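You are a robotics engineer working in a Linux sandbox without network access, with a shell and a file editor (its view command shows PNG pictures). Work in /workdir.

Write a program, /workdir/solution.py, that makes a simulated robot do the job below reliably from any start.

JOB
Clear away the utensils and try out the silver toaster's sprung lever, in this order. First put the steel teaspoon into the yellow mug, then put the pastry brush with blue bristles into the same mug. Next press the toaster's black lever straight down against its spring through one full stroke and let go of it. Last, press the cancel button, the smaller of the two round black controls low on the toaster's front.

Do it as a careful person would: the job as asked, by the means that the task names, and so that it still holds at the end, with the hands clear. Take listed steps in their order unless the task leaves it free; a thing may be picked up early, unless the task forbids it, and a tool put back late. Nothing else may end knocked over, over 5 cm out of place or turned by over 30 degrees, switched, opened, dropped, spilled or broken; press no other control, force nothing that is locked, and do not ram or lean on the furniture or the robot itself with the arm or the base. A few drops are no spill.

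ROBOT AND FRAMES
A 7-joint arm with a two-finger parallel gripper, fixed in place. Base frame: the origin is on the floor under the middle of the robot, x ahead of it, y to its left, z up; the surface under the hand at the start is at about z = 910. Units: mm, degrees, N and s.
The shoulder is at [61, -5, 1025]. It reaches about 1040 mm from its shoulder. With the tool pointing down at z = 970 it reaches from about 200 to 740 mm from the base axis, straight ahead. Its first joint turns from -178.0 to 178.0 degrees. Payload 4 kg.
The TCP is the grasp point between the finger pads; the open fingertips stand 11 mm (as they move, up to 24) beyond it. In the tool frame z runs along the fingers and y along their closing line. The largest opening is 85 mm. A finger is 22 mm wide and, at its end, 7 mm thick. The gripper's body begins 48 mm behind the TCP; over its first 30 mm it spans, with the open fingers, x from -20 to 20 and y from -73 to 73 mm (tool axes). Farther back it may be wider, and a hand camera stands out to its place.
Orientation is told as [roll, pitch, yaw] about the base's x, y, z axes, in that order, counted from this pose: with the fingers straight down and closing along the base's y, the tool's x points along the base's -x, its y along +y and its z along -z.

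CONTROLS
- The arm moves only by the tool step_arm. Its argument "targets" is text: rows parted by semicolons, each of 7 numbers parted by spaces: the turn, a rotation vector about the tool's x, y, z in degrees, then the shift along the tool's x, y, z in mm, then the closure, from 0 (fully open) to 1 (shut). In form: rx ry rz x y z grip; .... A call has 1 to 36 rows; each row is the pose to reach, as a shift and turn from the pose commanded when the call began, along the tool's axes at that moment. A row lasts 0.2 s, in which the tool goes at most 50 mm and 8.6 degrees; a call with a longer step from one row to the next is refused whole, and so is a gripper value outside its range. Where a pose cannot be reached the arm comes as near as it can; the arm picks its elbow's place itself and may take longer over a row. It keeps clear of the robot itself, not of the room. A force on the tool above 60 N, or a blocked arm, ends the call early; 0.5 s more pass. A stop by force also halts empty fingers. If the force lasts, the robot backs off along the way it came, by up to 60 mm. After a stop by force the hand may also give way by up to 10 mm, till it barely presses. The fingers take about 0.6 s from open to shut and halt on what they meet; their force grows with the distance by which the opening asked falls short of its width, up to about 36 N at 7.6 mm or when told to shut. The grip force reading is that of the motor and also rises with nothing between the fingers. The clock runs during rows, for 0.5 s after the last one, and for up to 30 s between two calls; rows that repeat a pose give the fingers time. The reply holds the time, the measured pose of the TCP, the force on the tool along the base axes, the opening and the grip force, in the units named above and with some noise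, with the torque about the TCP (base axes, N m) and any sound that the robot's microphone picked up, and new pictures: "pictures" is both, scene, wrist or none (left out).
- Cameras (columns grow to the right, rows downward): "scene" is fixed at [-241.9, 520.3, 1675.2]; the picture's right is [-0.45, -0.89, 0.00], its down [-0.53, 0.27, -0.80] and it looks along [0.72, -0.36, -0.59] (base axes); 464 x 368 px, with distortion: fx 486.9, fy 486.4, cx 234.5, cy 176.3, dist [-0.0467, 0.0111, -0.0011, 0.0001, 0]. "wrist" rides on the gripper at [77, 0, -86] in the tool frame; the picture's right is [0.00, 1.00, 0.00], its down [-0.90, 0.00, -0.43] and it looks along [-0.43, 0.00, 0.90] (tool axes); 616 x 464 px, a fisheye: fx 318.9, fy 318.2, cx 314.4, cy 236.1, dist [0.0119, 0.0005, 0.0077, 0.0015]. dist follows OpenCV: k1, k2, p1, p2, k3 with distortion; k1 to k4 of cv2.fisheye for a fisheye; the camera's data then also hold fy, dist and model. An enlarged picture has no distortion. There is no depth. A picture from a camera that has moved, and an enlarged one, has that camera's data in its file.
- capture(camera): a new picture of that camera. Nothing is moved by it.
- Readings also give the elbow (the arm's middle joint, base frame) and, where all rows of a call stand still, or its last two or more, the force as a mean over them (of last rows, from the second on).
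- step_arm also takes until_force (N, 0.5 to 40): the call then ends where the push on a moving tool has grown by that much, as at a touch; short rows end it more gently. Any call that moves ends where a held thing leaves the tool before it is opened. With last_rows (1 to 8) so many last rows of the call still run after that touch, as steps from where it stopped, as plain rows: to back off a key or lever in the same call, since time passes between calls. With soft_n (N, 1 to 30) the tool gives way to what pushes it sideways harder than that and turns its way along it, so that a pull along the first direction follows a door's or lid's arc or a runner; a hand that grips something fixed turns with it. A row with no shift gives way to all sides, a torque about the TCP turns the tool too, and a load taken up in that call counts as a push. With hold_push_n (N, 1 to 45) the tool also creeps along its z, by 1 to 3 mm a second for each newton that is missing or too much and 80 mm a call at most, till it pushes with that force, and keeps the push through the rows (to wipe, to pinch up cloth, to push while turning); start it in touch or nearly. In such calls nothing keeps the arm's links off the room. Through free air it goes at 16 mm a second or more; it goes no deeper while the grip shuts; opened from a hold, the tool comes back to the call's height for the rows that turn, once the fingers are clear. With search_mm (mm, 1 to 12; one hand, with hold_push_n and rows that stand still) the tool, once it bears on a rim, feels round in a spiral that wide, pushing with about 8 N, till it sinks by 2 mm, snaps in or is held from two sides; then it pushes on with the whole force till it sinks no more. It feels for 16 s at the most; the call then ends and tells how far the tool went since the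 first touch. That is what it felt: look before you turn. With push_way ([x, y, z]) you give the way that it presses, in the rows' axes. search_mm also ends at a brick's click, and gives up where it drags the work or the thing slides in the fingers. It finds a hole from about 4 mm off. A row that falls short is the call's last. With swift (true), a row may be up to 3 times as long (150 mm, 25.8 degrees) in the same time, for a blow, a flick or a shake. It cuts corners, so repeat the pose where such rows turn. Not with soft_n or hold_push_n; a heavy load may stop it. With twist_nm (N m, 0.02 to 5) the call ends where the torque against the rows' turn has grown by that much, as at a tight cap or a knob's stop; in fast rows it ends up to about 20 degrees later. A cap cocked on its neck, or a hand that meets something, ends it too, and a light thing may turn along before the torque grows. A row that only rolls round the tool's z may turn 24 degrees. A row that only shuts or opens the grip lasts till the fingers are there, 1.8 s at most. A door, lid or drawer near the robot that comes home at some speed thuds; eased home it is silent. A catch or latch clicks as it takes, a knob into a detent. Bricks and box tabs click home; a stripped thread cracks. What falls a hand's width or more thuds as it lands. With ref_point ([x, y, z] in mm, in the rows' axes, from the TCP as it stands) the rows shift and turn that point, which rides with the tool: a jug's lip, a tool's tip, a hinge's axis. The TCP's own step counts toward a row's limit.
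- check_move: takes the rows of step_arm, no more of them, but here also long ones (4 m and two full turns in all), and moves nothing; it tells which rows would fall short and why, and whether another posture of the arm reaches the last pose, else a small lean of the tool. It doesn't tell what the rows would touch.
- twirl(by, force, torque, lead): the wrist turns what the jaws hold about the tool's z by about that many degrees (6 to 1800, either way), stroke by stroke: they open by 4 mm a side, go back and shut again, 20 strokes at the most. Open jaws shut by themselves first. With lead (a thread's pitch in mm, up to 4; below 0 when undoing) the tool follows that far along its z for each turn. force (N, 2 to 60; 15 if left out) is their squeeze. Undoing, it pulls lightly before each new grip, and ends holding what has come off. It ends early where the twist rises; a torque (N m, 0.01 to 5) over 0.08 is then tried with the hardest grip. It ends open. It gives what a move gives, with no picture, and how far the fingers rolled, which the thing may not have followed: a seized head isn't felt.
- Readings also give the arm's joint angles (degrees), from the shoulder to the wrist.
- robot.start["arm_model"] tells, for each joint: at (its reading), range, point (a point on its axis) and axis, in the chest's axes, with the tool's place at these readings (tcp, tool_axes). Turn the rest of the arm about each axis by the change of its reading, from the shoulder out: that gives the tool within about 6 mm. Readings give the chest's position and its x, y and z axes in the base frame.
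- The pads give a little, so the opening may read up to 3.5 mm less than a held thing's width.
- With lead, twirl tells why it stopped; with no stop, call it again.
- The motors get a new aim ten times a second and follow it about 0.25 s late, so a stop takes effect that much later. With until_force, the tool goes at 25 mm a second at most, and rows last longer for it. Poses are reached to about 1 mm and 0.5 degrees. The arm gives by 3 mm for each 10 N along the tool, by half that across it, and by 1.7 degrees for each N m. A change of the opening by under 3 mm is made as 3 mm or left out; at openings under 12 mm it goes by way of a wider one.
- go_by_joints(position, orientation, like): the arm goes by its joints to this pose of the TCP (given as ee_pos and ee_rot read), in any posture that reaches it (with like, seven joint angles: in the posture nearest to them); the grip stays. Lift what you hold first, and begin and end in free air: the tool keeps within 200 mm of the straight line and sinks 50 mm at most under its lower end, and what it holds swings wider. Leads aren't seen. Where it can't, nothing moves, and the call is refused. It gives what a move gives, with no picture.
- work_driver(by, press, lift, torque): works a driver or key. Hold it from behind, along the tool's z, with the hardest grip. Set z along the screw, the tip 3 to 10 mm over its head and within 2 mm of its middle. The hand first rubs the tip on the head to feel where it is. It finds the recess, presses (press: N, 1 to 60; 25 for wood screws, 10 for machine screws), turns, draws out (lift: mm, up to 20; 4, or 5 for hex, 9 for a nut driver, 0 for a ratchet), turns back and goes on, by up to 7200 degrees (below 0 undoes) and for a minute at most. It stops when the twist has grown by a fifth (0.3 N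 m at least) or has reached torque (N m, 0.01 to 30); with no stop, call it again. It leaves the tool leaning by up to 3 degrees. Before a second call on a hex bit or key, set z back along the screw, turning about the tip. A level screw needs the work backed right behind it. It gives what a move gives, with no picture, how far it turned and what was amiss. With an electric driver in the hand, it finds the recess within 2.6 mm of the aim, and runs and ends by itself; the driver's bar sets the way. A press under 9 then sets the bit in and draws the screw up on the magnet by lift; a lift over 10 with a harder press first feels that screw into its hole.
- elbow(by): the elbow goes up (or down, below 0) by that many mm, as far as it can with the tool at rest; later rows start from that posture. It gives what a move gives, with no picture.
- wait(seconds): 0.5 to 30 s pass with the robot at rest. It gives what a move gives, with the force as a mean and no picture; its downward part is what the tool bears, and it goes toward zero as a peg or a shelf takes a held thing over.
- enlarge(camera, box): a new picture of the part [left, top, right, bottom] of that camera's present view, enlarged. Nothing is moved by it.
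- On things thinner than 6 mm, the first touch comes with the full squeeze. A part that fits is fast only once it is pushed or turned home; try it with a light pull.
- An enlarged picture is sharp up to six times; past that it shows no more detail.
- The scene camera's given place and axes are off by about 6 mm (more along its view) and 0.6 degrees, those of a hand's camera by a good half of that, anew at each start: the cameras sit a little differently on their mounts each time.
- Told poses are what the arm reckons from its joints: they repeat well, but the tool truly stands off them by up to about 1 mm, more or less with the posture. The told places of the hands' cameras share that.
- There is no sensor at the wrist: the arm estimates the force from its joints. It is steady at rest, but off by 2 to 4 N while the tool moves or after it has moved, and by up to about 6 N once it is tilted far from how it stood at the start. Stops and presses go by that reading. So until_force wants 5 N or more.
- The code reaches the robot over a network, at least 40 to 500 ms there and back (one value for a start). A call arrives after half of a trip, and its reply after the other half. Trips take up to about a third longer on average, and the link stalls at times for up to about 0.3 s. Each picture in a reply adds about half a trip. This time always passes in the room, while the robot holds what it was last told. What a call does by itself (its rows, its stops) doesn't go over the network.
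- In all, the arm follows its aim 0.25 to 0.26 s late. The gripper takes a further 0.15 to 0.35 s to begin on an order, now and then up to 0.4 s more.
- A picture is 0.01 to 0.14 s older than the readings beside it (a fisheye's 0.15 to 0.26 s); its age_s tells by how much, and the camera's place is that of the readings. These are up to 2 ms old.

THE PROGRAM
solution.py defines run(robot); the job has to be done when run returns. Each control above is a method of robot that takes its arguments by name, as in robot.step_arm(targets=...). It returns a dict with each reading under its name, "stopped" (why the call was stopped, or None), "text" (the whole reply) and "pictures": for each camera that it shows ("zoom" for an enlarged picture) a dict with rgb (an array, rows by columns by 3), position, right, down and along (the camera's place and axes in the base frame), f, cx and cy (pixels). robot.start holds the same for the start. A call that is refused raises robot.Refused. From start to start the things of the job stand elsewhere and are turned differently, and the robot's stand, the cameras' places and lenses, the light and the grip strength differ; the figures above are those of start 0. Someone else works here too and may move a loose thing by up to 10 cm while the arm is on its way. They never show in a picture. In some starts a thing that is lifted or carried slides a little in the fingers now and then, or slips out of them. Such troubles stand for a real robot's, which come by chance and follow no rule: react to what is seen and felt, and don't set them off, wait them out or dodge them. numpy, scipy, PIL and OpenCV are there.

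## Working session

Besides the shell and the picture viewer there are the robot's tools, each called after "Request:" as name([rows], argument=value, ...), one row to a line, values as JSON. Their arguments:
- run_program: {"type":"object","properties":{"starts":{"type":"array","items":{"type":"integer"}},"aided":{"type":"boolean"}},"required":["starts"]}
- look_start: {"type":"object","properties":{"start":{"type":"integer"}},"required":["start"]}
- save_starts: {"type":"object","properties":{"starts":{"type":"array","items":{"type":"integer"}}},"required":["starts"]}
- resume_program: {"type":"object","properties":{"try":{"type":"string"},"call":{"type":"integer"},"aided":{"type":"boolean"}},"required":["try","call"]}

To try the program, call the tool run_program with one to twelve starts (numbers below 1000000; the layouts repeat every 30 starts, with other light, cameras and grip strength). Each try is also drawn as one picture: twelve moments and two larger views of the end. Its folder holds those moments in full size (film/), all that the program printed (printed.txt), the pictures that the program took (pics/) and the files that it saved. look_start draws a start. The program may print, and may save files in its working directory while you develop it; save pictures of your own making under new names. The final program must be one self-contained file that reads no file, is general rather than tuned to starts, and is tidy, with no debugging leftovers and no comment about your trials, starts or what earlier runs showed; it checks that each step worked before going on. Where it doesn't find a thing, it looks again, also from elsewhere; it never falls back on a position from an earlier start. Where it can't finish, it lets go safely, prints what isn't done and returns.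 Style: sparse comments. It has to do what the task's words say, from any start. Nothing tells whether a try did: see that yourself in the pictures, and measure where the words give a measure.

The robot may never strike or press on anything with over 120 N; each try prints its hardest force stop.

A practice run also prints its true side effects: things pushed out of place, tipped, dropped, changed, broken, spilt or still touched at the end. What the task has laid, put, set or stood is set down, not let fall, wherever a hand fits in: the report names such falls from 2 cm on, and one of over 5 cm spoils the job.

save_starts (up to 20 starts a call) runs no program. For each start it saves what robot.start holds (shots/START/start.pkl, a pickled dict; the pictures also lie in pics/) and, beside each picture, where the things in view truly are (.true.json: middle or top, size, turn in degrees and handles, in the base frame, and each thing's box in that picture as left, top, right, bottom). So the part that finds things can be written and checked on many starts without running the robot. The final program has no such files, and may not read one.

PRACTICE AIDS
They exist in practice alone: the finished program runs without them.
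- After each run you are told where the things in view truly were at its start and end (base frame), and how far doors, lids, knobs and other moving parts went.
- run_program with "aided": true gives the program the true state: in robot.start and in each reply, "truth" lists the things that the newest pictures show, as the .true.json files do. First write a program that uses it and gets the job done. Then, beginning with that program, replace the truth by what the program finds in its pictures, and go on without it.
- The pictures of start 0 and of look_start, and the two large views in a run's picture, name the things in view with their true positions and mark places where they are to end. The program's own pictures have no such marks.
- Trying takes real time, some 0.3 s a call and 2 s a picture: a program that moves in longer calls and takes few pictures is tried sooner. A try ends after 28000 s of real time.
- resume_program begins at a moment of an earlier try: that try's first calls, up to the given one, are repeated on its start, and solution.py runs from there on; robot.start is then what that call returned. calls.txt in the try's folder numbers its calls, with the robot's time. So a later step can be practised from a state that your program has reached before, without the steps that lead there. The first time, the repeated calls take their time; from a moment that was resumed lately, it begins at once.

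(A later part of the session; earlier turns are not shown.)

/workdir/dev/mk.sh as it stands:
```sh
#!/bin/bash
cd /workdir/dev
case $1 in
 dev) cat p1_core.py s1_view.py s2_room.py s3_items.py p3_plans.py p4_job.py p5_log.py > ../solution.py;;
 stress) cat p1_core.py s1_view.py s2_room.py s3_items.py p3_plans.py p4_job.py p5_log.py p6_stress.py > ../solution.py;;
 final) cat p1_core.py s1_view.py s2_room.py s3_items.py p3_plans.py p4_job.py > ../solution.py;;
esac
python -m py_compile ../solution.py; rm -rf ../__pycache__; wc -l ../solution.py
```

```bash
cd /workdir/dev; cat p3_plans.py p5_log.py p6_stress.py lib.py vw.py
```

```text
# ---------------------------------------------------------------- ways to do each step

DRAG = 75.0


@dataclass(frozen=True)
class Grip:
    """How a lying utensil is taken: `offset` puts the hand beside it, `flipped` the camera over its handle."""
    item: Utensil
    hold: float
    tilt: float
    bank: float = 0.0
    offset: float = 0.0
    flipped: bool = False

    @property
    def suits_mug(self):
        return not self.flipped and self.item.reaches_floor(self.hold - 9, self.tilt - 3)

    @property
    def opening(self):
        return self.item.width(self.hold) + 24 + 1.4 * abs(self.offset) - 0.4 * abs(self.bank)

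    @property
    def lie(self):
        """The gripped utensil in the tool frame."""
        slope = np.radians(self.tilt)
        across = -np.clip(self.tilt / 5, -5, 5)
        depth = (self.item.handle_height - (11 - abs(across)) * abs(np.sin(slope))) / np.cos(slope)
        axis = np.array([np.cos(slope), 0.0, np.sin(slope)]) * (-1 if self.flipped else 1)
        return Lie(np.array([across, 0.0, FINGERTIP - depth]) + self.hold * axis, axis)

    def pose(self, lie):
        """The pose in which the fingertips would just touch a surface under the utensil."""
        heading, slope = (bearing(lie.axis) + 180, -lie.slope) if self.flipped else (bearing(lie.axis), lie.slope)
        rise = (self.opening / 2 + 7) * abs(np.sin(np.radians(self.bank)))
        target = lie.back(self.hold) + self.offset * level(heading + 90) + rise * UP
        return pose_with(self.lie.back(self.hold), target, heading, self.tilt + slope, self.bank)

    def room(self, world, lie):
        """Clearance of the hand on its last way down to the utensil."""
        pose, ignore = self.pose(lie), (self.item.name, "counter", "mouth")
        line = subdivide([shifted(pose, 100 * UP), pose], 5)
        support = ("toaster",) * bool(lie.back(self.hold)[2] > world.counter + TOASTER_HEIGHT)
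        return min(world.clearance(line, hand_spheres(self.opening), ignore[:1 if lie.leaning else 2]).min(),
                   world.clearance(line, finger_spheres(self.opening), ignore + support).min() + 2)


def grasp_plans(world, item, failed=()):
    lie, plans = world.lying[item], []
    sidesteps = ((7, 0), (13, 0)) + ((13, 7), (7, 14)) * (item is BRUSH)
    sidesteps = [(0, 0)] + [(side * offset, -side * bank) for side in (-1, 1) for offset, bank in sidesteps]
    tilts = (25, 17, 33, 9, 2, -12, -25, -38, -48)
    for (order, hold), tilt, (offset, bank), flipped in product(enumerate(item.holds), tilts, sidesteps, (False, True)):
        grip = Grip(item, hold, tilt, bank, offset, flipped)
        cost = 0.4 * order + abs(offset) / 14 + abs(bank) / 6 + 1.5 * failed.count(grip)
        cost += abs(tilt - 25) / 14 if grip.suits_mug else 5 + abs(abs(tilt) - 20) / 30 + flipped / 2
        plans.append(Plan([], cost, grip))
    plans.sort(key=lambda plan: plan.cost)
    clear = []
    for plan in plans:
        pose = plan.choice.pose(lie)
        if -62 < pose[4] < 50:
            plan.poses = [shifted(pose, 90 * UP), pose]
            plan.cost += tightness(plan.choice.room(world, lie), 24)
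            if plan.cost < PROHIBITIVE:
                clear.append(plan)
        if sum(not other.choice.suits_mug for other in clear) >= 80:
            break
    return clear


def leading_point(axes, way):
    """The part of the shut fingertips that is foremost along a way, and how far it reaches."""
    corners = np.array([[x, y, FINGERTIP] for x in (-11.0, 11.0) for y in (-6.5, 6.5)])
    reach = corners @ axes.T @ way
    weights = np.exp((reach - reach.max()) / 1.5)
    return weights @ corners / weights.sum(), reach.max()


def drag_plans(world, item, failed=()):
    """Ways to draw a utensil that no grip fits into the open, with the shut fingertips pressed on it."""
    lie, plans, ignore = world.lying[item], [], (item.name, "counter")
    outline = np.array([lie.back(d) for d in np.linspace(0, item.length, 8)])
    spots = (item.length / 2, item.head_length / 2, item.length - 25)
    for way in range(0, 360, 20):
        slide = DRAG * level(way)
        gaps = [world.distance(outline + part * slide, ignore).min() for part in (0, 0.2, 0.6, 1)]
        if min(gaps) < min(gaps[0] - 2, 15) or world.inside_counter(outline + slide).min() < 30:
            continue
        for (order, spot), swivel, tilt in product(enumerate(spots), (0, -40, 40, -75, 75), (-16, -26, -38)):
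            tip = leading_point(tool_axes([0, 0, 0, way + swivel, tilt, 0]), -UP)[0]
            touch = pose_with(tip, lie.back(spot) + 0.4 * item.section(spot)[0] * level(way), way + swivel, tilt)
            poses = [shifted(touch, 70 * UP + slide / 3), shifted(touch, 20 * UP), touch, shifted(touch, slide)]
            line = subdivide(poses, 3)
            gap = min(world.clearance(line, hand_spheres(0), ignore).min(),
                      world.clearance(line, finger_spheres(0), ignore).min() + 3)
            cost = 0.3 * order + abs(swivel) / 90 + tightness(gap, 16) + 4 * max(1 - gaps[-1] / 100, 0)
            plans.append(Plan(poses, cost + 1.5 * failed.count(spot), spot))
    return plans


def set_down_plans(world, held, near):
    """Free places on the counter, best where the usual grip will fit afterwards."""
    item, plans = held.item, []
    usual, grip = Grip(item, item.holds[0], 25), replace(held.grip, offset=0.0)
    for distance, way, heading in product((0, 60, 120, 200), range(0, 360, 45), range(0, 360, 30)):
        middle = np.r_[near[:2], world.counter + item.handle_height] + distance * level(way)
        lie = Lie(middle + item.length / 2 * level(heading), level(heading))
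        outline = np.array([lie.back(d) for d in np.linspace(0, item.length, 6)])
        room = min(world.distance(outline, ("counter",)).min(), world.inside_counter(outline).min())
        if room < 35 or (distance == 0 and way):
            continue
        pose = grip.pose(lie)
        cost = distance / 150 + abs(wrap(heading - bearing(middle))) / 90 + tightness(room, 90)
        cost += tightness(grip.room(world, lie), 30) + tightness(usual.room(world, lie), 40)
        plans.append(Plan([shifted(pose, 45 * UP), pose], cost, lie))
    return plans


def mug_poses(world, held, heading, view_tilt, aside):
    """Beside the mug with a view of it, turning, over its mouth, in its mouth, on its floor, and drawn back."""
    foot, out, tip = world.mug_foot(), level(heading), held.lie.tip
    pitch = np.degrees(np.arctan2(held.lie.axis[0], held.lie.axis[2]))
    lean = np.clip(pitch - 52, 15, 22)
    extra = 45 if world.in_mug else 0
    ahead = 14 if held.item is BRUSH else 0.6 * lean + 1
    depth = tip[2] + 45 + extra
    in_view = np.array([CAMERA[0] - 0.3 * (depth - CAMERA[2]), aside, depth]) - view_tilt * np.array([0.8, 0, 0.6])
    view = pose_with(in_view, foot + MUG_HEIGHT * UP, heading, view_tilt)
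    over = foot + (MUG_HEIGHT + 30 + extra) * UP + 0.6 * ahead * out
    tilt = lean - pitch
    turning = pose_with(tip, (view[:3] + tool_axes(view) @ tip + over) / 2, heading, (view_tilt + tilt - 6) / 2)
    entry = pose_with(tip, over, heading, tilt - 6)
    mouth = pose_with(tip, foot + (MUG_HEIGHT - 15) * UP + 0.7 * ahead * out, heading, tilt - 6)
    floor = pose_with(tip, foot + MUG_FLOOR * UP + ahead * out, heading, tilt)
    return [view, turning, entry, mouth, floor, shifted(floor, 15 * UP - 60 * tool_axes(floor)[:, 2])]


def mug_plans(world, held):
    plans, hand = [], hand_spheres(held.grip.opening)
    for heading, view_tilt, aside in product(range(0, 360, 10), (0, -25), (-55, 55)):
        poses = mug_poses(world, held, heading, view_tilt, aside)
        line = subdivide(poses, 3)
        gap = min(world.clearance(line, hand, (SPOON.name,)).min(), world.clearance(line[:6], held.spheres()).min() + 8)
        cost = tightness(gap, 28) - view_tilt / 40
        for lie in world.in_mug.values():
            cost += 1.5 * (1 - unit(lie.axis[:2]) @ level(heading)[:2])
        plans.append(Plan(poses, cost, (heading, view_tilt, aside)))
    return plans


def facing_toaster(world, swivel, tilt):
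    return world.toaster[2] + swivel + (180 if tilt < 0 else 0)


def lever_poses(world, swivel, tilt):
    """Over the knob, on it, and at the end of its stroke."""
    heading, inward = facing_toaster(world, swivel, tilt), level(world.toaster[2])
    axes, middle = tool_axes([0, 0, 0, heading, tilt, 0]), FINGERTIP * UP
    ahead = leading_point(axes, inward)[1] - axes @ middle @ inward
    above = KNOB + [0, 0, KNOB_HALF[2]]
    above[0] = -TOASTER_HALF[0] - 7.5 - ahead
    top = pose_with(middle, world.from_toaster(above), heading, tilt)
    return [shifted(top, 35 * UP), top, shifted(top, -LEVER_STROKE * UP)]


def lever_plans(world):
    plans = []
    for swivel, tilt in product((0, -20, 20, -40, 40, -55, 55), (-15, -22, -30, -38, 45, 52)):
        poses = lever_poses(world, swivel, tilt)
        gap = world.clearance(subdivide(poses, 3), hand_spheres(0), ("knob",)).min()
        cost = abs(swivel) / 30 + (abs(tilt) - 15) / 15 + tightness(gap, 16)
        plans.append(Plan(poses, cost, (swivel, tilt)))
    return plans


def button_poses(world, swivel, tilt):
    """Well before the button, close to it, and with it pressed home."""
    heading, inward = facing_toaster(world, swivel, tilt), level(world.toaster[2])
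    axes = tool_axes([0, 0, 0, heading, tilt, 0])
    touching = pose_with(leading_point(axes, inward)[0], world.from_toaster(BUTTON), heading, tilt)
    return [shifted(touching, -25 * inward - 30 * axes[:, 2]), shifted(touching, -10 * inward),
            shifted(touching, 2 * inward)]


def button_plans(world):
    plans = []
    for swivel, tilt in product((0, -15, 15, -30, -45, -60), (-32, -40, -48, -56, -64, 48, 56, 64, 72)):
        poses = button_poses(world, swivel, tilt)
        line = subdivide(poses, 3)
        gap = min(world.clearance(line, hand_spheres(0)).min(),
                  world.clearance(line, finger_spheres(0), ("toaster",)).min())
        cost = abs(swivel) / 30 + abs(abs(tilt) - 56) / 15 + tightness(gap, 18)
        plans.append(Plan(poses, cost, (swivel, tilt)))
    return plans


def view_plans(world, target, distance):
    """Poses from which the hand camera looks down on the target."""
    plans, facing = [], bearing(target)
    for swivel, tilt, farther in product(range(-120, 121, 30), (10, 25, 40), (0, 60, 130)):
        point = CAMERA + (distance + farther) * np.array([-0.25, 0.0, 0.97])
        pose = pose_with(point, target, facing + swivel, tilt)
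        gap = world.clearance(pose, hand_spheres(MAX_OPENING))
        cost = abs(swivel) / 90 + abs(tilt - 18) / 20 + farther / 70 + tightness(gap, 60)
        plans.append(Plan([pose, pose], cost))
    return plans


def front_view_plans(world):
    """Poses from which the hand camera sees the toaster's front and top."""
    plans, target = [], world.from_toaster(KNOB - 45 * UP)
    for swivel, tilt, distance in product((0, -25, 25, -50), (45, 55, 65, -15, -28), (250, 310)):
        point = CAMERA + distance * np.array([-0.17, 0.0, 0.985])
        pose = pose_with(point, target, facing_toaster(world, swivel, tilt), tilt)
        gap = world.clearance(pose, hand_spheres(0))
        cost = abs(swivel) / 40 + abs(abs(tilt - 10) - 40) / 25 + (distance - 250) / 100 + tightness(gap, 50)
        plans.append(Plan([pose, pose], cost))
    return plans


def lookouts(shoulder, counter):
    """Poses high over the counter from which all of it can be seen."""
    far = [(azimuth, 500, 340, 22) for azimuth in (-55, -20, 15, 48)]
    near = [(azimuth, 380, 315, 4) for azimuth in (48, 15, -20, -55)]
    return [np.r_[(shoulder + radius * level(azimuth))[:2], counter + height, azimuth, tilt, 0.0]
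            for azimuth, radius, height, tilt in far + near]


# ---- development logging
import builtins, pickle, time, traceback, zlib
_LOG = open('log.txt', 'w', buffering=1)
def log(*a): builtins.print(*a, file=_LOG)
_views = []
def _fmt(x):
    if isinstance(x, Lie): return f"Lie({np.round(x.tip,1).tolist()} yaw {bearing(x.axis):.1f} z {x.axis[2]:.2f})"
    if isinstance(x, np.ndarray): return str(np.round(x, 1).tolist())
    if isinstance(x, (tuple, list)): return '(' + ', '.join(map(_fmt, x)) + ')'
    if isinstance(x, dict): return '{' + ', '.join(f'{k}:{_fmt(v)}' for k, v in x.items()) + '}'
    if isinstance(x, Plan): return f"Plan({x.cost:.1f} {_fmt(x.choice)})"
    if isinstance(x, Grip): return f"Grip(h{x.hold:.0f} t{x.tilt} b{x.bank} o{x.offset}{' F' if x.flipped else ''})"
    if isinstance(x, Utensil): return x.name
    if isinstance(x, float): return f'{x:.1f}'
    return str(x)
def _state(arm):
    r = arm.reading
    return f"t={r['t']} {np.round(arm.position,1).tolist()} {arm.pose[3:].round().astype(int).tolist()} F={arm.force.round().astype(int).tolist()} w={r['grip_width']} q={arm.joints.round().astype(int).tolist()} {r.get('sound') or ''} {(r['stopped'] or '')[:50]}"
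def _wrap(owner, name, state=None):
    f = getattr(owner, name) if not isinstance(owner, dict) else owner[name]
    def g(*a, **k):
        t0 = time.process_time()
        args = ' '.join(_fmt(x) for x in a if isinstance(x, (Utensil, int, float)))
        if state == 'enter': log(f'> {name} {args}')
        try: r = f(*a, **k)
        except Exception as e:
            log(f'  {name} raised {type(e).__name__} {str(e)[:80]}'); raise
        if state != 'enter': log(f"  {name} {args} -> {_fmt(r)} {state(a[0]) if state else ''} [{time.process_time()-t0:.1f}s]")
        return r
    if isinstance(owner, dict): owner[name] = g
    else: setattr(owner, name, g)
for _n in ('survey', 'search', 'pick_up', 'set_down', 'put_in_mug', 'recover', 'stands_in_mug', 'press_lever', 'press_cancel', 'withdraw', 'unwind', 'find_mug_again', 'rake', 'drag_clear'):
    if hasattr(Job, _n): _wrap(Job, _n, 'enter')
for _n in ('feel', 'open_to', 'untwist'): _wrap(Arm, _n, _state)
_wrap(Planner, 'reach', lambda p: _state(p.arm)); _wrap(Planner, 'edge_out', 'enter')
_fit = fit; _qs = []
def fit(*a, **k):
    r = _fit(*a, **k); _qs.append(r[1]); return r
def _quality(_):
    s = f'q={max(_qs):.2f}' if _qs else ''
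    _qs.clear(); return s
for _n in ('find_mount_error', 'find_toaster', 'refine_toaster', 'find_edges', 'find_kettle', 'find_mug', 'find_lying', 'find_held', 'find_standing'):
    if _n in globals(): _wrap(globals(), _n, _quality)
_can = Arm.can_follow
def _can_follow(self, w):
    r = _can(self, w)
    if not r:
        try: log('  check_move refused', ' '.join(str(self.robot.check_move(targets=self.rows(self.steps(w, 120, 30)[:36]))).split())[:420])
        except Exception as e: log('  check_move refused', e)
    return r
Arm.can_follow = _can_follow
_send = Arm.send
def _logged_send(self, poses, **k):
    r = _send(self, poses, **k)
    if not r and not self.reading['stopped']: log('  short', _fmt(poses[-1]), _state(self), 'elbow', self.reading.get('elbow'), ' '.join(self.reading['text'].split('elbow:')[-1].split())[60:330])
    return r
Arm.send = _logged_send
_look = Job.look
def _logged_look(self):
    v = _look(self); r = dict(self.arm.reading); r.pop('text', None)
    pic = dict(r['pictures']['wrist']); pic['png'] = cv2.imencode('.png', pic.pop('rgb'))[1]; r['pictures'] = {'wrist': pic}
    stack = [f.name for f in traceback.extract_stack()[:-1] if f.name not in ('g', 'attempt', 'keep_trying', '<lambda>')]
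    w = self.world
    _views.append(dict(reading=r, tag=stack[-2:], held=None if not self.held else (self.held.item.name, self.held.lie.tip, self.held.lie.axis),
                       mug=w.mug, toaster=w.toaster, lever=w.lever_down, world=copy(w.__dict__) | dict(lying={k.name: (l.tip, l.axis) for k, l in w.lying.items()}, in_mug={k.name: (l.tip, l.axis) for k, l in w.in_mug.items()}), mount=self.mount_error))
    s = ''
    for t in r.get('truth', []):
        if self.held and t['name'] == self.held.item.name:
            A = measured_axes(r); c = (np.array(t['centre']) - self.arm.position) @ A; h = (np.array(t['handles'][0]) - self.arm.position) @ A
            s += f" held c={c.round().tolist()} h={h.round().tolist()} tilt={t['tilt']} z={t['foot_top_z']}"
        elif t['name'] in (SPOON.name, BRUSH.name, 'mug') and stack[-1] != 'look_round': s += f" {t['name'][:3]}={t['centre']},{t['yaw']},{t['tilt']}"
        elif t['name'] == 'toaster lever' and abs(t['now']) > 1: s += f" lever={t['now']}"
    log(f"  look {len(_views)-1} {stack[-1]} t={r['t']} w={r['grip_width']}{s}")
    return v
Job.look = _logged_look
_run = run
def run(robot):
    try: _run(robot)
    except Exception: log(traceback.format_exc()); raise
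    finally: pickle.dump(_views, open('views.pkl', 'wb'))


# ---- stress test: drops of my own making round the mug and the toaster
def _true_lie(job, item):
    for v in _views[::-1][:3]:
        t = next((t for t in v['reading']['truth'] if t['name'] == item.name), None)
        if t:
            c, h = np.array(t['centre'], float), np.array(t['handles'][0], float)
            ax = unit(c - h); flat = level(t['yaw']); flat = flat * np.sign(flat @ ax + 1e-9)
            if abs(ax[2]) < 0.8: ax = flat * np.sqrt(1 - ax[2] ** 2) + ax[2] * UP
            return Lie(c + ax * item.length / 2, ax, True)

def _take(job, item):
    for _ in range(10):
        try:
            if job.held is not None:
                if job.held.suits_mug: return True
                job.set_down()
            elif item in job.world.in_mug:
                l = job.world.in_mug.pop(item); job.world.lying[item] = Lie(l.tip + job.world.mug_foot(), l.axis, True)
            elif item in job.world.lying:
                try: job.pick_up(item)
                except Blocked: job.drag_clear(item)
            else:
                log('> drop', item.name)
                try: job.search(item)
                except Failure:
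                    job.look_at(np.r_[job.last_place[item][:2], 950], 330)
                    l = _true_lie(job, item); log('> truthhelp', _fmt(l))
                    if l is None: return False
                    job.world.lying[item] = l
        except Interrupted: job.recover()
        except Failure as e: log('> giveup', e); return False

def _drop(job, item, rng):
    w, held = job.world, job.held
    kind = rng.choice(KINDS[item.name])
    if kind == 'mug':
        P = mug_poses(w, held, *job.go(mug_plans(w, held)).choice); s = rng.uniform(0.3, 1.7)
        pose = P[int(s)] + (s % 1) * (P[int(s) + 1] - P[int(s)]); job.arm.move(shifted(pose, np.r_[rng.normal(0, 12, 2), 0]), mm=15, degrees=5)
    else:
        plans = []
        for _ in range(12):
            if kind == 'top': p = np.r_[rng.uniform(-130, 60), rng.uniform(-95, 95), rng.uniform(235, 260)]; hd = rng.uniform(-70, 70)
            elif kind == 'rim': p = w.to_toaster(w.mug_foot()) + np.r_[rng.normal(0, 18, 2), 125 + 45 * len(w.in_mug)]; hd = rng.uniform(-90, 90)
            else: p = np.r_[rng.uniform(-40, 20), rng.choice([-1, 1]) * rng.uniform(100, 118), 235]; hd = rng.normal(0, 5)
            pose = pose_with(held.lie.back(item.length / 2), w.from_toaster(p), w.toaster[2] + hd, held.grip.tilt + rng.normal(0, 5))
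            plans.append(Plan([pose, pose], rng.uniform(0, 3) + tightness(w.clearance(pose, job.planner.spheres(held)), 25)))
        job.go(plans)
    log('> let', kind); job.let_go(); job.arm.open_to(50); job.arm.rise_to(job.arm.pose[2] + 30)

KINDS = {SPOON.name: ['mug', 'rim', 'rim', 'wall'], BRUSH.name: ['mug', 'rim', 'top', 'top', 'wall']}
def _run(robot):
    job = Job(robot); job.survey(); rng = np.random.default_rng(int(time.time() * 1000) % 100000)
    for item in (SPOON, BRUSH):
        for k in range(5):
            job.failed_grips, job.decoys = [], []
            if not _take(job, item): break
            try: _drop(job, item, rng)
            except Interrupted: job.recover()
            except Failure as e: log('> nodrop', e)
        else:
            try: job.stow(item)
            except Failure as e: log('> giveup', e)
        if job.held: job.let_go()
import glob,pickle,time,os,sys
os.chdir('/workdir/dev')
exec(open('p1_core.py').read())
for _f in sorted(glob.glob('s[0-9]_*.py')): exec(compile(open(_f).read(),_f,'exec'))
from vw import views as run_views, save
np.set_printoptions(precision=1,suppress=True,linewidth=170)
def shot(s): return pickle.load(open(f'/workdir/shots/{s}/start.pkl','rb'))
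def bgr(r): return r['pictures']['wrist']['rgb'][...,::-1].copy()
def dots(im,px,c=(0,0,255),S=1,o=(0,0)):
    for p in np.reshape(px,(-1,2)):
        if np.isfinite(p).all(): cv2.circle(im,tuple(np.int32(((p-o+.5)*S-.5)*16)),14,c,-1,cv2.LINE_AA,4)
    return im
RUNS=sorted(os.path.basename(os.path.dirname(p)) for p in glob.glob('/workdir/runs/*/views.pkl'))
def truth(v,name):
    return next((t for t in v['reading'].get('truth',[]) if t['name']==name),None)
def true_toaster(vs):
    t=next(truth(v,'toaster lever') for v in vs if truth(v,'toaster lever')); yaw=bearing(np.array(t['centre'])-t['handles'][0])
    return np.r_[(np.array(t['handles'][0])+150*level(yaw))[:2],yaw]
def true_mug(v):
    t=truth(v,'mug')
    if t: return np.r_[(np.array(t['centre'])-18.5*level(t['yaw']))[:2],t['yaw']]
def survey_of(vs): return [v for v in vs if v['tag'][-1] in('survey','look_round')]
_E={}
def mount(run):
    if run not in _E: _E[run]=find_mount_error([View(v['reading']) for v in survey_of(run_views(run))])
    return _E[run]
GOOD=[r for r in RUNS if r not in ('009_start0','012_start11','012_start20','013_start11','010_start0','011_start0')]
def true_world(run):
    vs=run_views(run); w=World(); w.toaster=true_toaster(vs); yaw=w.toaster[2]
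    w.edges={n:(level(yaw+a),o+level(yaw+a)[:2]@w.toaster[:2]) for n,a,o in (('back',0,248),('left',90,345),('front',180,358))}
    w.kettle=w.from_toaster(np.array([5.,-482,0]))[:2]; w.kettle_handle=yaw-80
    m=next(true_mug(v) for v in vs if true_mug(v) is not None); w.mug,w.mug_handle=m[:2],m[2]
    return w
DBG=True
def true_lie(v,item):
    t=truth(v,item.name)
    if t is None: return None
    c,h=np.array(t['centre']),np.array(t['handles'][0])
    if t['tilt']<8 or (t['foot_top_z'][1]-t['foot_top_z'][0]<32 and item is SPOON):
        ax=level(t['yaw']); ax=ax*np.sign((c-h)@ax)
        if abs(t['foot_top_z'][0]-910)<3: c[2]=910+item.handle_height
    else:
        ax=level(t['yaw']); ax=ax*np.sign((c-h)@ax+1e-6); tl=np.radians(t['tilt']); ax=ax*np.cos(tl)+UP*np.sin(tl)*np.sign(c[2]-h[2])
    return Lie(c+ax*item.length/2,ax)
def err(item,val,L):
    ax=lie_axes(val[None,3:])[0,:,0]; l=Lie(val[:3]+ax*item.length/2,ax); return l.moved_from(L,item.length)
def crop(v,r,pts,size=190,txt='',c=(0,0,255)):
    px=v.project(pts); lo,hi=px.min(0),px.max(0); half=max((hi-lo).max()/2+15,45); cen=(lo+hi)/2; S=size/(2*half); org=cen-half
    im=cv2.warpAffine(bgr(r),np.array([[S,0,-S*org[0]+(S-1)/2],[0,S,-S*org[1]+(S-1)/2]]),(size,size),flags=cv2.INTER_CUBIC)
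    dots(im,px,c,S,org); cv2.putText(im,txt,(2,12),0,.42,(255,0,0),1); return im
def shape_pts(item,val):
    ax=lie_axes(val[None,3:])[0]; return val[:3]+ax[:,0]*item.length/2+Shape(item).points[::2]@ax.T
import sys,cv2,glob,pickle,numpy as np
sys.path.insert(0,'/workdir/dev')
from mont import mont
_c={}
def views(run):
    if run not in _c:
        vs=pickle.load(open(f'/workdir/runs/{run}/views.pkl','rb'))
        for v in vs:
            p=v['reading']['pictures']['wrist']; p['rgb']=cv2.imdecode(p.pop('png'),1)
        _c.clear(); _c[run]=vs
    return _c[run]
def save(ims,cols,sc=1.0,f='a'):
    cv2.imwrite(f'/workdir/view/{f}.png',mont([cv2.resize(i,None,fx=sc,fy=sc,interpolation=cv2.INTER_AREA if sc<1 else cv2.INTER_CUBIC) for i in ims],cols))
if __name__=='__main__':
    ims=[]
    for a in sys.argv[3:]:
        run,idx=a.split(':')
        for i in idx.split(','):
            im=views(run)[int(i)]['reading']['pictures']['wrist']['rgb'][...,::-1].copy()
            cv2.putText(im,f'{run}:{i}',(30,20),0,.6,(0,0,255),1); ims.append(im)
    save(ims,int(sys.argv[1]),float(sys.argv[2]))
```

```bash
cd /workdir/dev; ./mk.sh dev; cat s2_room.py; cat sm.py ed.py
```

```text
1891 ../solution.py


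# ---------------------------------------------------------------- finding the toaster, the counter and the mug

def find_mount_error(views):
    """How far the camera sits from its stated place, judged by where it shows the wide open fingers."""
    view, half, tip = views[0], MAX_OPENING / 2, fingertip(MAX_OPENING)
    pads = [box((-11.0, side * half, tip - 37), (8.4, side * (half + 7.5), tip)) for side in (-1, 1)]
    outline = Outline(view, [view.tcp + pad @ view.tool.T for pad in pads], 80)
    local = (outline.points - view.tcp) @ view.tool
    free = (local[:, 2] > tip - 8) | ((local[:, 0] < 0) & (local[:, 2] > tip - 33))
    gloom = -np.log(np.mean([view.brightness for view in views], 0) + 0.08)
    error = np.zeros(3)
    for spread, reaches in ((13.0, (2, 5, 9)), (3.0, (1, 2))):
        def score(errors):
            steps = outline.contrast(gloom, outline.points - (errors @ view.tool.T)[:, None], 0, reaches)
            return np.tanh(steps[:, free]).mean(1)
        error = fit(score, error, [spread] * 3, 1000)[0]
    return error


def floor_grid(step, height, centre=(450.0, 0.0), half=(650.0, 900.0)):
    x, y = np.meshgrid(*[np.arange(c - h, c + h + 1, step) for c, h in zip(centre, half)], indexing="ij")
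    return np.dstack([x, y, np.full_like(x, height)])


def overlay(views, name, points):
    """A map's mean at the points, in which near views count most; zero where none sees them."""
    values = np.array([view.read(name, points) for view in views])
    weights = np.array([view.pixel_size(points) ** -2 for view in views]) * np.isfinite(values)
    return np.float32(np.nansum(values * weights, 0) / (weights.sum(0) + 1e-6))


def peaks(image, count, apart):
    rows, columns = np.nonzero((image == ndimage.maximum_filter(image, apart)) & (image > 0))
    order = np.argsort(-image[rows, columns])[:count]
    return list(zip(rows[order], columns[order]))


def place(points, poses, height):
    """Points of a thing for each of its poses (x, y, yaw) on a level."""
    ahead, left = level(poses[:, None, 2]), level(poses[:, None, 2] + 90)
    origin = np.column_stack([poses[:, :2], np.full(len(poses), height)])[:, None]
    return origin + points[:, :1] * ahead + points[:, 1:2] * left + points[:, 2:] * UP


def fit_outlines(views, name, bodies, pose, height, spreads):
    """Moves a thing on its level till its bodies stand out best in a map; gives its pose and how well they do."""
    gain, bleed = {"dark": (1.2, 0.0), "yellow": (4.0, 2.3)}[name]
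    for spread in spreads:
        origin, turn, outlines = np.r_[pose[:2], height], yaw_matrix(pose[2]), []
        for view in views:
            parts = [origin + body @ turn.T for body in bodies((view.eye - origin) @ turn)]
            if parts and np.isfinite(view.read(name, np.vstack(parts))).any():
                outlines.append(Outline(view, parts))
        if not outlines:
            return pose, 0.0

        def score(poses):
            steps = [outline.contrast(getattr(outline.view, name), place((outline.points - origin) @ turn, poses, height), bleed)
                     for outline in outlines]
            return np.nansum(np.tanh(gain * np.hstack(steps)), 1) / OUTLINE_POINTS
        pose, quality = fit(score, pose, spread, int(60 + 2.5 * spread[0] ** 2))
    return pose, quality


def toaster_parts(eye, lever_down=0.0):
    """The toaster's black parts that show from an eye in its frame."""
    face, parts = -TOASTER_HALF[0], []
    if eye[2] > TOASTER_HEIGHT + 25:
        parts += [box((-84, 12 * side, TOASTER_HEIGHT), (84, 44 * side, TOASTER_HEIGHT)) for side in (-1, 1)]
    if eye[0] < face + 30:
        parts.append(KNOB - lever_down * UP + box(-KNOB_HALF, KNOB_HALF))
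    if eye[0] < face - 40:
        parts.append(box((face, -3.4, 72), (face, 3.4, 166)))
        for centre, radius in ((DIAL, 11.8), (BUTTON, 6.3)):
            parts.append(np.vstack([disc(centre, radius, (1, 2)), disc((face, *centre[1:]), radius, (1, 2))]))
    return parts


def find_toaster(views, world):
    """Looks for the two slots in a bright top, and tells front from back by the controls."""
    step = 6.0
    grid = floor_grid(step, world.counter + TOASTER_HEIGHT)
    dark, patch = overlay(views, "dark", grid), floor_grid(step, 0.0, (0, 0), (144, 144))
    yaws, matches = np.arange(-90.0, 90, 6), []
    for yaw in yaws:
        x, y = np.abs(np.moveaxis(patch @ yaw_matrix(yaw), 2, 0)[:2])
        slots, rim = (x < 84) & (y > 14) & (y < 44), (x < 115) & (y < 70) & ((x > 94) | (y > 54))
        matches.append(cv2.filter2D(dark, -1, slots / slots.sum() - rim / rim.sum()))
    best = np.argmax(matches, 0)
    guesses = [np.r_[grid[cell][:2], yaws[best[cell]] + turn] for cell in peaks(np.max(matches, 0), 3, 25) for turn in (0, 180)]
    fits = [fit_outlines(views, "dark", toaster_parts, guess, world.counter, [(12, 12, 6)]) for guess in guesses]
    if fits:
        pose = max(fits, key=lambda found: found[1])[0]
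        pose, quality = fit_outlines(views, "dark", toaster_parts, pose, world.counter, [(4, 4, 2)])
        if quality > 0.8:
            return np.r_[pose[:2], wrap(pose[2])]
    return None


def refine_toaster(views, world):
    """The toaster's pose and how far down its lever is, from close views of its front; None if it isn't there."""
    fits = []
    for down in (0.0, LEVER_STROKE):
        spreads = [(10, 10, 1.0), (4, 4, 0.3)]
        pose, quality = fit_outlines(views, "dark", lambda eye: toaster_parts(eye, down), world.toaster, world.counter, spreads)
        fits.append((quality, pose, down))
    quality, pose, down = max(fits, key=lambda found: found[0])
    return (pose, down) if quality > 1.2 else None


def find_edges(views, world):
    """The counter's bounds: long lines at its height that run square to the toaster."""
    edges = {}
    for name, turn, start in (("back", 0, 150), ("left", 90, 160), ("front", 180, 170), ("right", -90, 160)):
        normal, along = level(world.toaster[2] + turn), level(world.toaster[2] + turn + 90)
        span = np.arange(-300.0, 200, 5) * np.sign(turn) if abs(turn) == 90 else np.arange(-450.0, 450, 5)
        offsets = np.arange(start, 700.0, 4)
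        points = world.from_toaster(np.zeros(3)) + offsets[:, None, None] * normal - span[:, None] * along
        steps = np.abs([view.read("shade", points + 4 * normal) - view.read("shade", points - 4 * normal) for view in views])
        strength = np.ma.median(np.ma.masked_invalid(steps), 0).filled(0).clip(0, 0.06)
        profile = np.percentile(strength, 30, axis=1)
        if profile.max() > 0.028:
            edges[name] = (normal, points[np.argmax(profile > 0.75 * profile.max()), 0] @ normal)
    return edges


def best_heading(views, name, foot, profile):
    """The side of an upright thing on which a map shows a handle of this profile (radius, height)."""
    headings, profile = np.arange(-180.0, 180, 5), np.asarray(profile, float)
    points = foot + profile[:, :1] * level(headings)[:, None] + profile[:, 1:] * UP
    return headings[ndimage.gaussian_filter1d(overlay(views, name, points).mean(1), 1.5, mode="wrap").argmax()]


def find_kettle(views, world):
    """A kettle's place and the side of its handle, by its round black lid and base; None if there is none."""
    grid = floor_grid(6.0, world.counter + KETTLE_HEIGHT - 17)
    lid = blur(overlay(views, "dark", grid), 5)
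    lid *= (world.inside_counter(grid) > 60) & (box_distance(world.to_toaster(grid)[..., :2], TOASTER_HALF) > 60)
    for cell in peaks(lid * (lid > 0.55), 1, 25):
        base = [np.vstack([disc((0, 0, z), 88.0) for z in (0, 14)])]
        pose, _ = fit_outlines(views, "dark", lambda eye: base, np.r_[grid[cell][:2], 0], world.counter, [(22, 22, 1), (5, 5, 1)])
        profile = [(90, 205), (110, 205), (128, 190), (132, 160), (132, 120), (120, 85)]
        return pose[:2], best_heading(views, "dark", np.r_[pose[:2], world.counter], profile)
    return None


def mug_body(eye):
    return [np.vstack([disc((0, 0, z), r) for r, z in ((MUG_RADIUS - 3.5, 0), (MUG_RADIUS, MUG_HEIGHT))])]


def find_mug(views, world, near, least):
    """The mug's place and the side of its handle; None if it isn't seen."""
    grid = floor_grid(6.0, world.counter + 60)
    yellow = blur(overlay(views, "yellow", grid) ** 2, 4) * (world.inside_counter(grid) > 10)
    yellow *= world.distance(grid, ("mug", SPOON.name, BRUSH.name)) > 15
    if near is not None:
        yellow *= np.linalg.norm(grid[..., :2] - near, axis=-1) < 170
    guesses = [grid[cell][:2] for cell in peaks(yellow * (yellow > 0.01), 2, 15)] + [near] * (near is not None)
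    spreads = [(45, 45, 1), (5, 5, 1)]
    fits = [fit_outlines(views, "yellow", mug_body, np.r_[guess, 0], world.counter, spreads) for guess in guesses]
    pose, quality = max(fits, key=lambda found: found[1], default=(None, 0))
    if quality < least:
        return None
    profile = [(50, 78), (60, 76), (69, 66), (72, 52), (66, 36), (54, 26)]
    return pose[:2], best_heading(views, "yellow", np.r_[pose[:2], world.counter], profile)
import sys,re,glob
for d in sorted(sum([glob.glob(f'/workdir/runs/{a}*') for a in sys.argv[1:]],[])):
    out=[]; cpu=0
    try: L=open(d+'/log.txt').read().splitlines()
    except OSError: continue
    for l in L:
        q=re.search(r'q=(\d?\.\d+|-\S+) \[',l); q=q.group(1).replace('0.','.') if q else ''
        none='-> None' in l; m=re.search(r'\[([\d.]+)s\]$',l); cpu=max(cpu,float(m.group(1)) if m else 0)
        if l.startswith('> '): out.append(' '+{'survey':'S','pick_up':'PICK','put_in_mug':'MUG','set_down':'SET','recover':'REC','stands_in_mug':'IN','press_lever':'LEV','press_cancel':'CAN','withdraw':'W','search':'SRCH'}.get(l.split()[1],l.split()[1].upper())+(':b' if 'pastry' in l and 'pick' in l else ''))
        elif ' raised ' in l: out.append('!'+l.split(' raised ')[1].replace('Interrupted ','').replace('; the commanded pose is now the me','')[-28:].replace(' ','_'))
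        elif 'Grip(' in l: out.append(re.search(r'Grip\((.*?)\)',l).group(1).replace(' b0','').replace(' o0','').replace(' ',''))
        elif 'open_to 0 ' in l: out.append(re.search(r'w=\S+',l).group(0))
        elif 'reach  -> None' in l: out.append('noreach')
        elif 'Traceback' in l or 'Error' in l: out.append(l)
        else:
            for k,v in (('find_lying','l'),('find_held','h'),('find_standing','s'),('refine_toaster','t'),('find_mug','m')):
                if l.strip().startswith(k+' ') and (k!='find_mug' or (none and (q and float(q)>.2))): out.append(v+('X' if none else '')+q)
    pr=open(d+'/printed.txt').read().strip()[:300] if glob.glob(d+'/printed.txt') else ''
    print(d.split('/')[-1],f'cpu{cpu:.0f}',' '.join(out),pr)
def sub(f,a,b):
    s=open(f).read(); assert s.count(a)==1,(f,a,s.count(a)); open(f,'w').write(s.replace(a,b))
def between(f,a,b,new):
    s=open(f).read(); i=s.index(a); j=s.index(b,i) if b else len(s); open(f,'w').write(s[:i]+new+s[j:])
```

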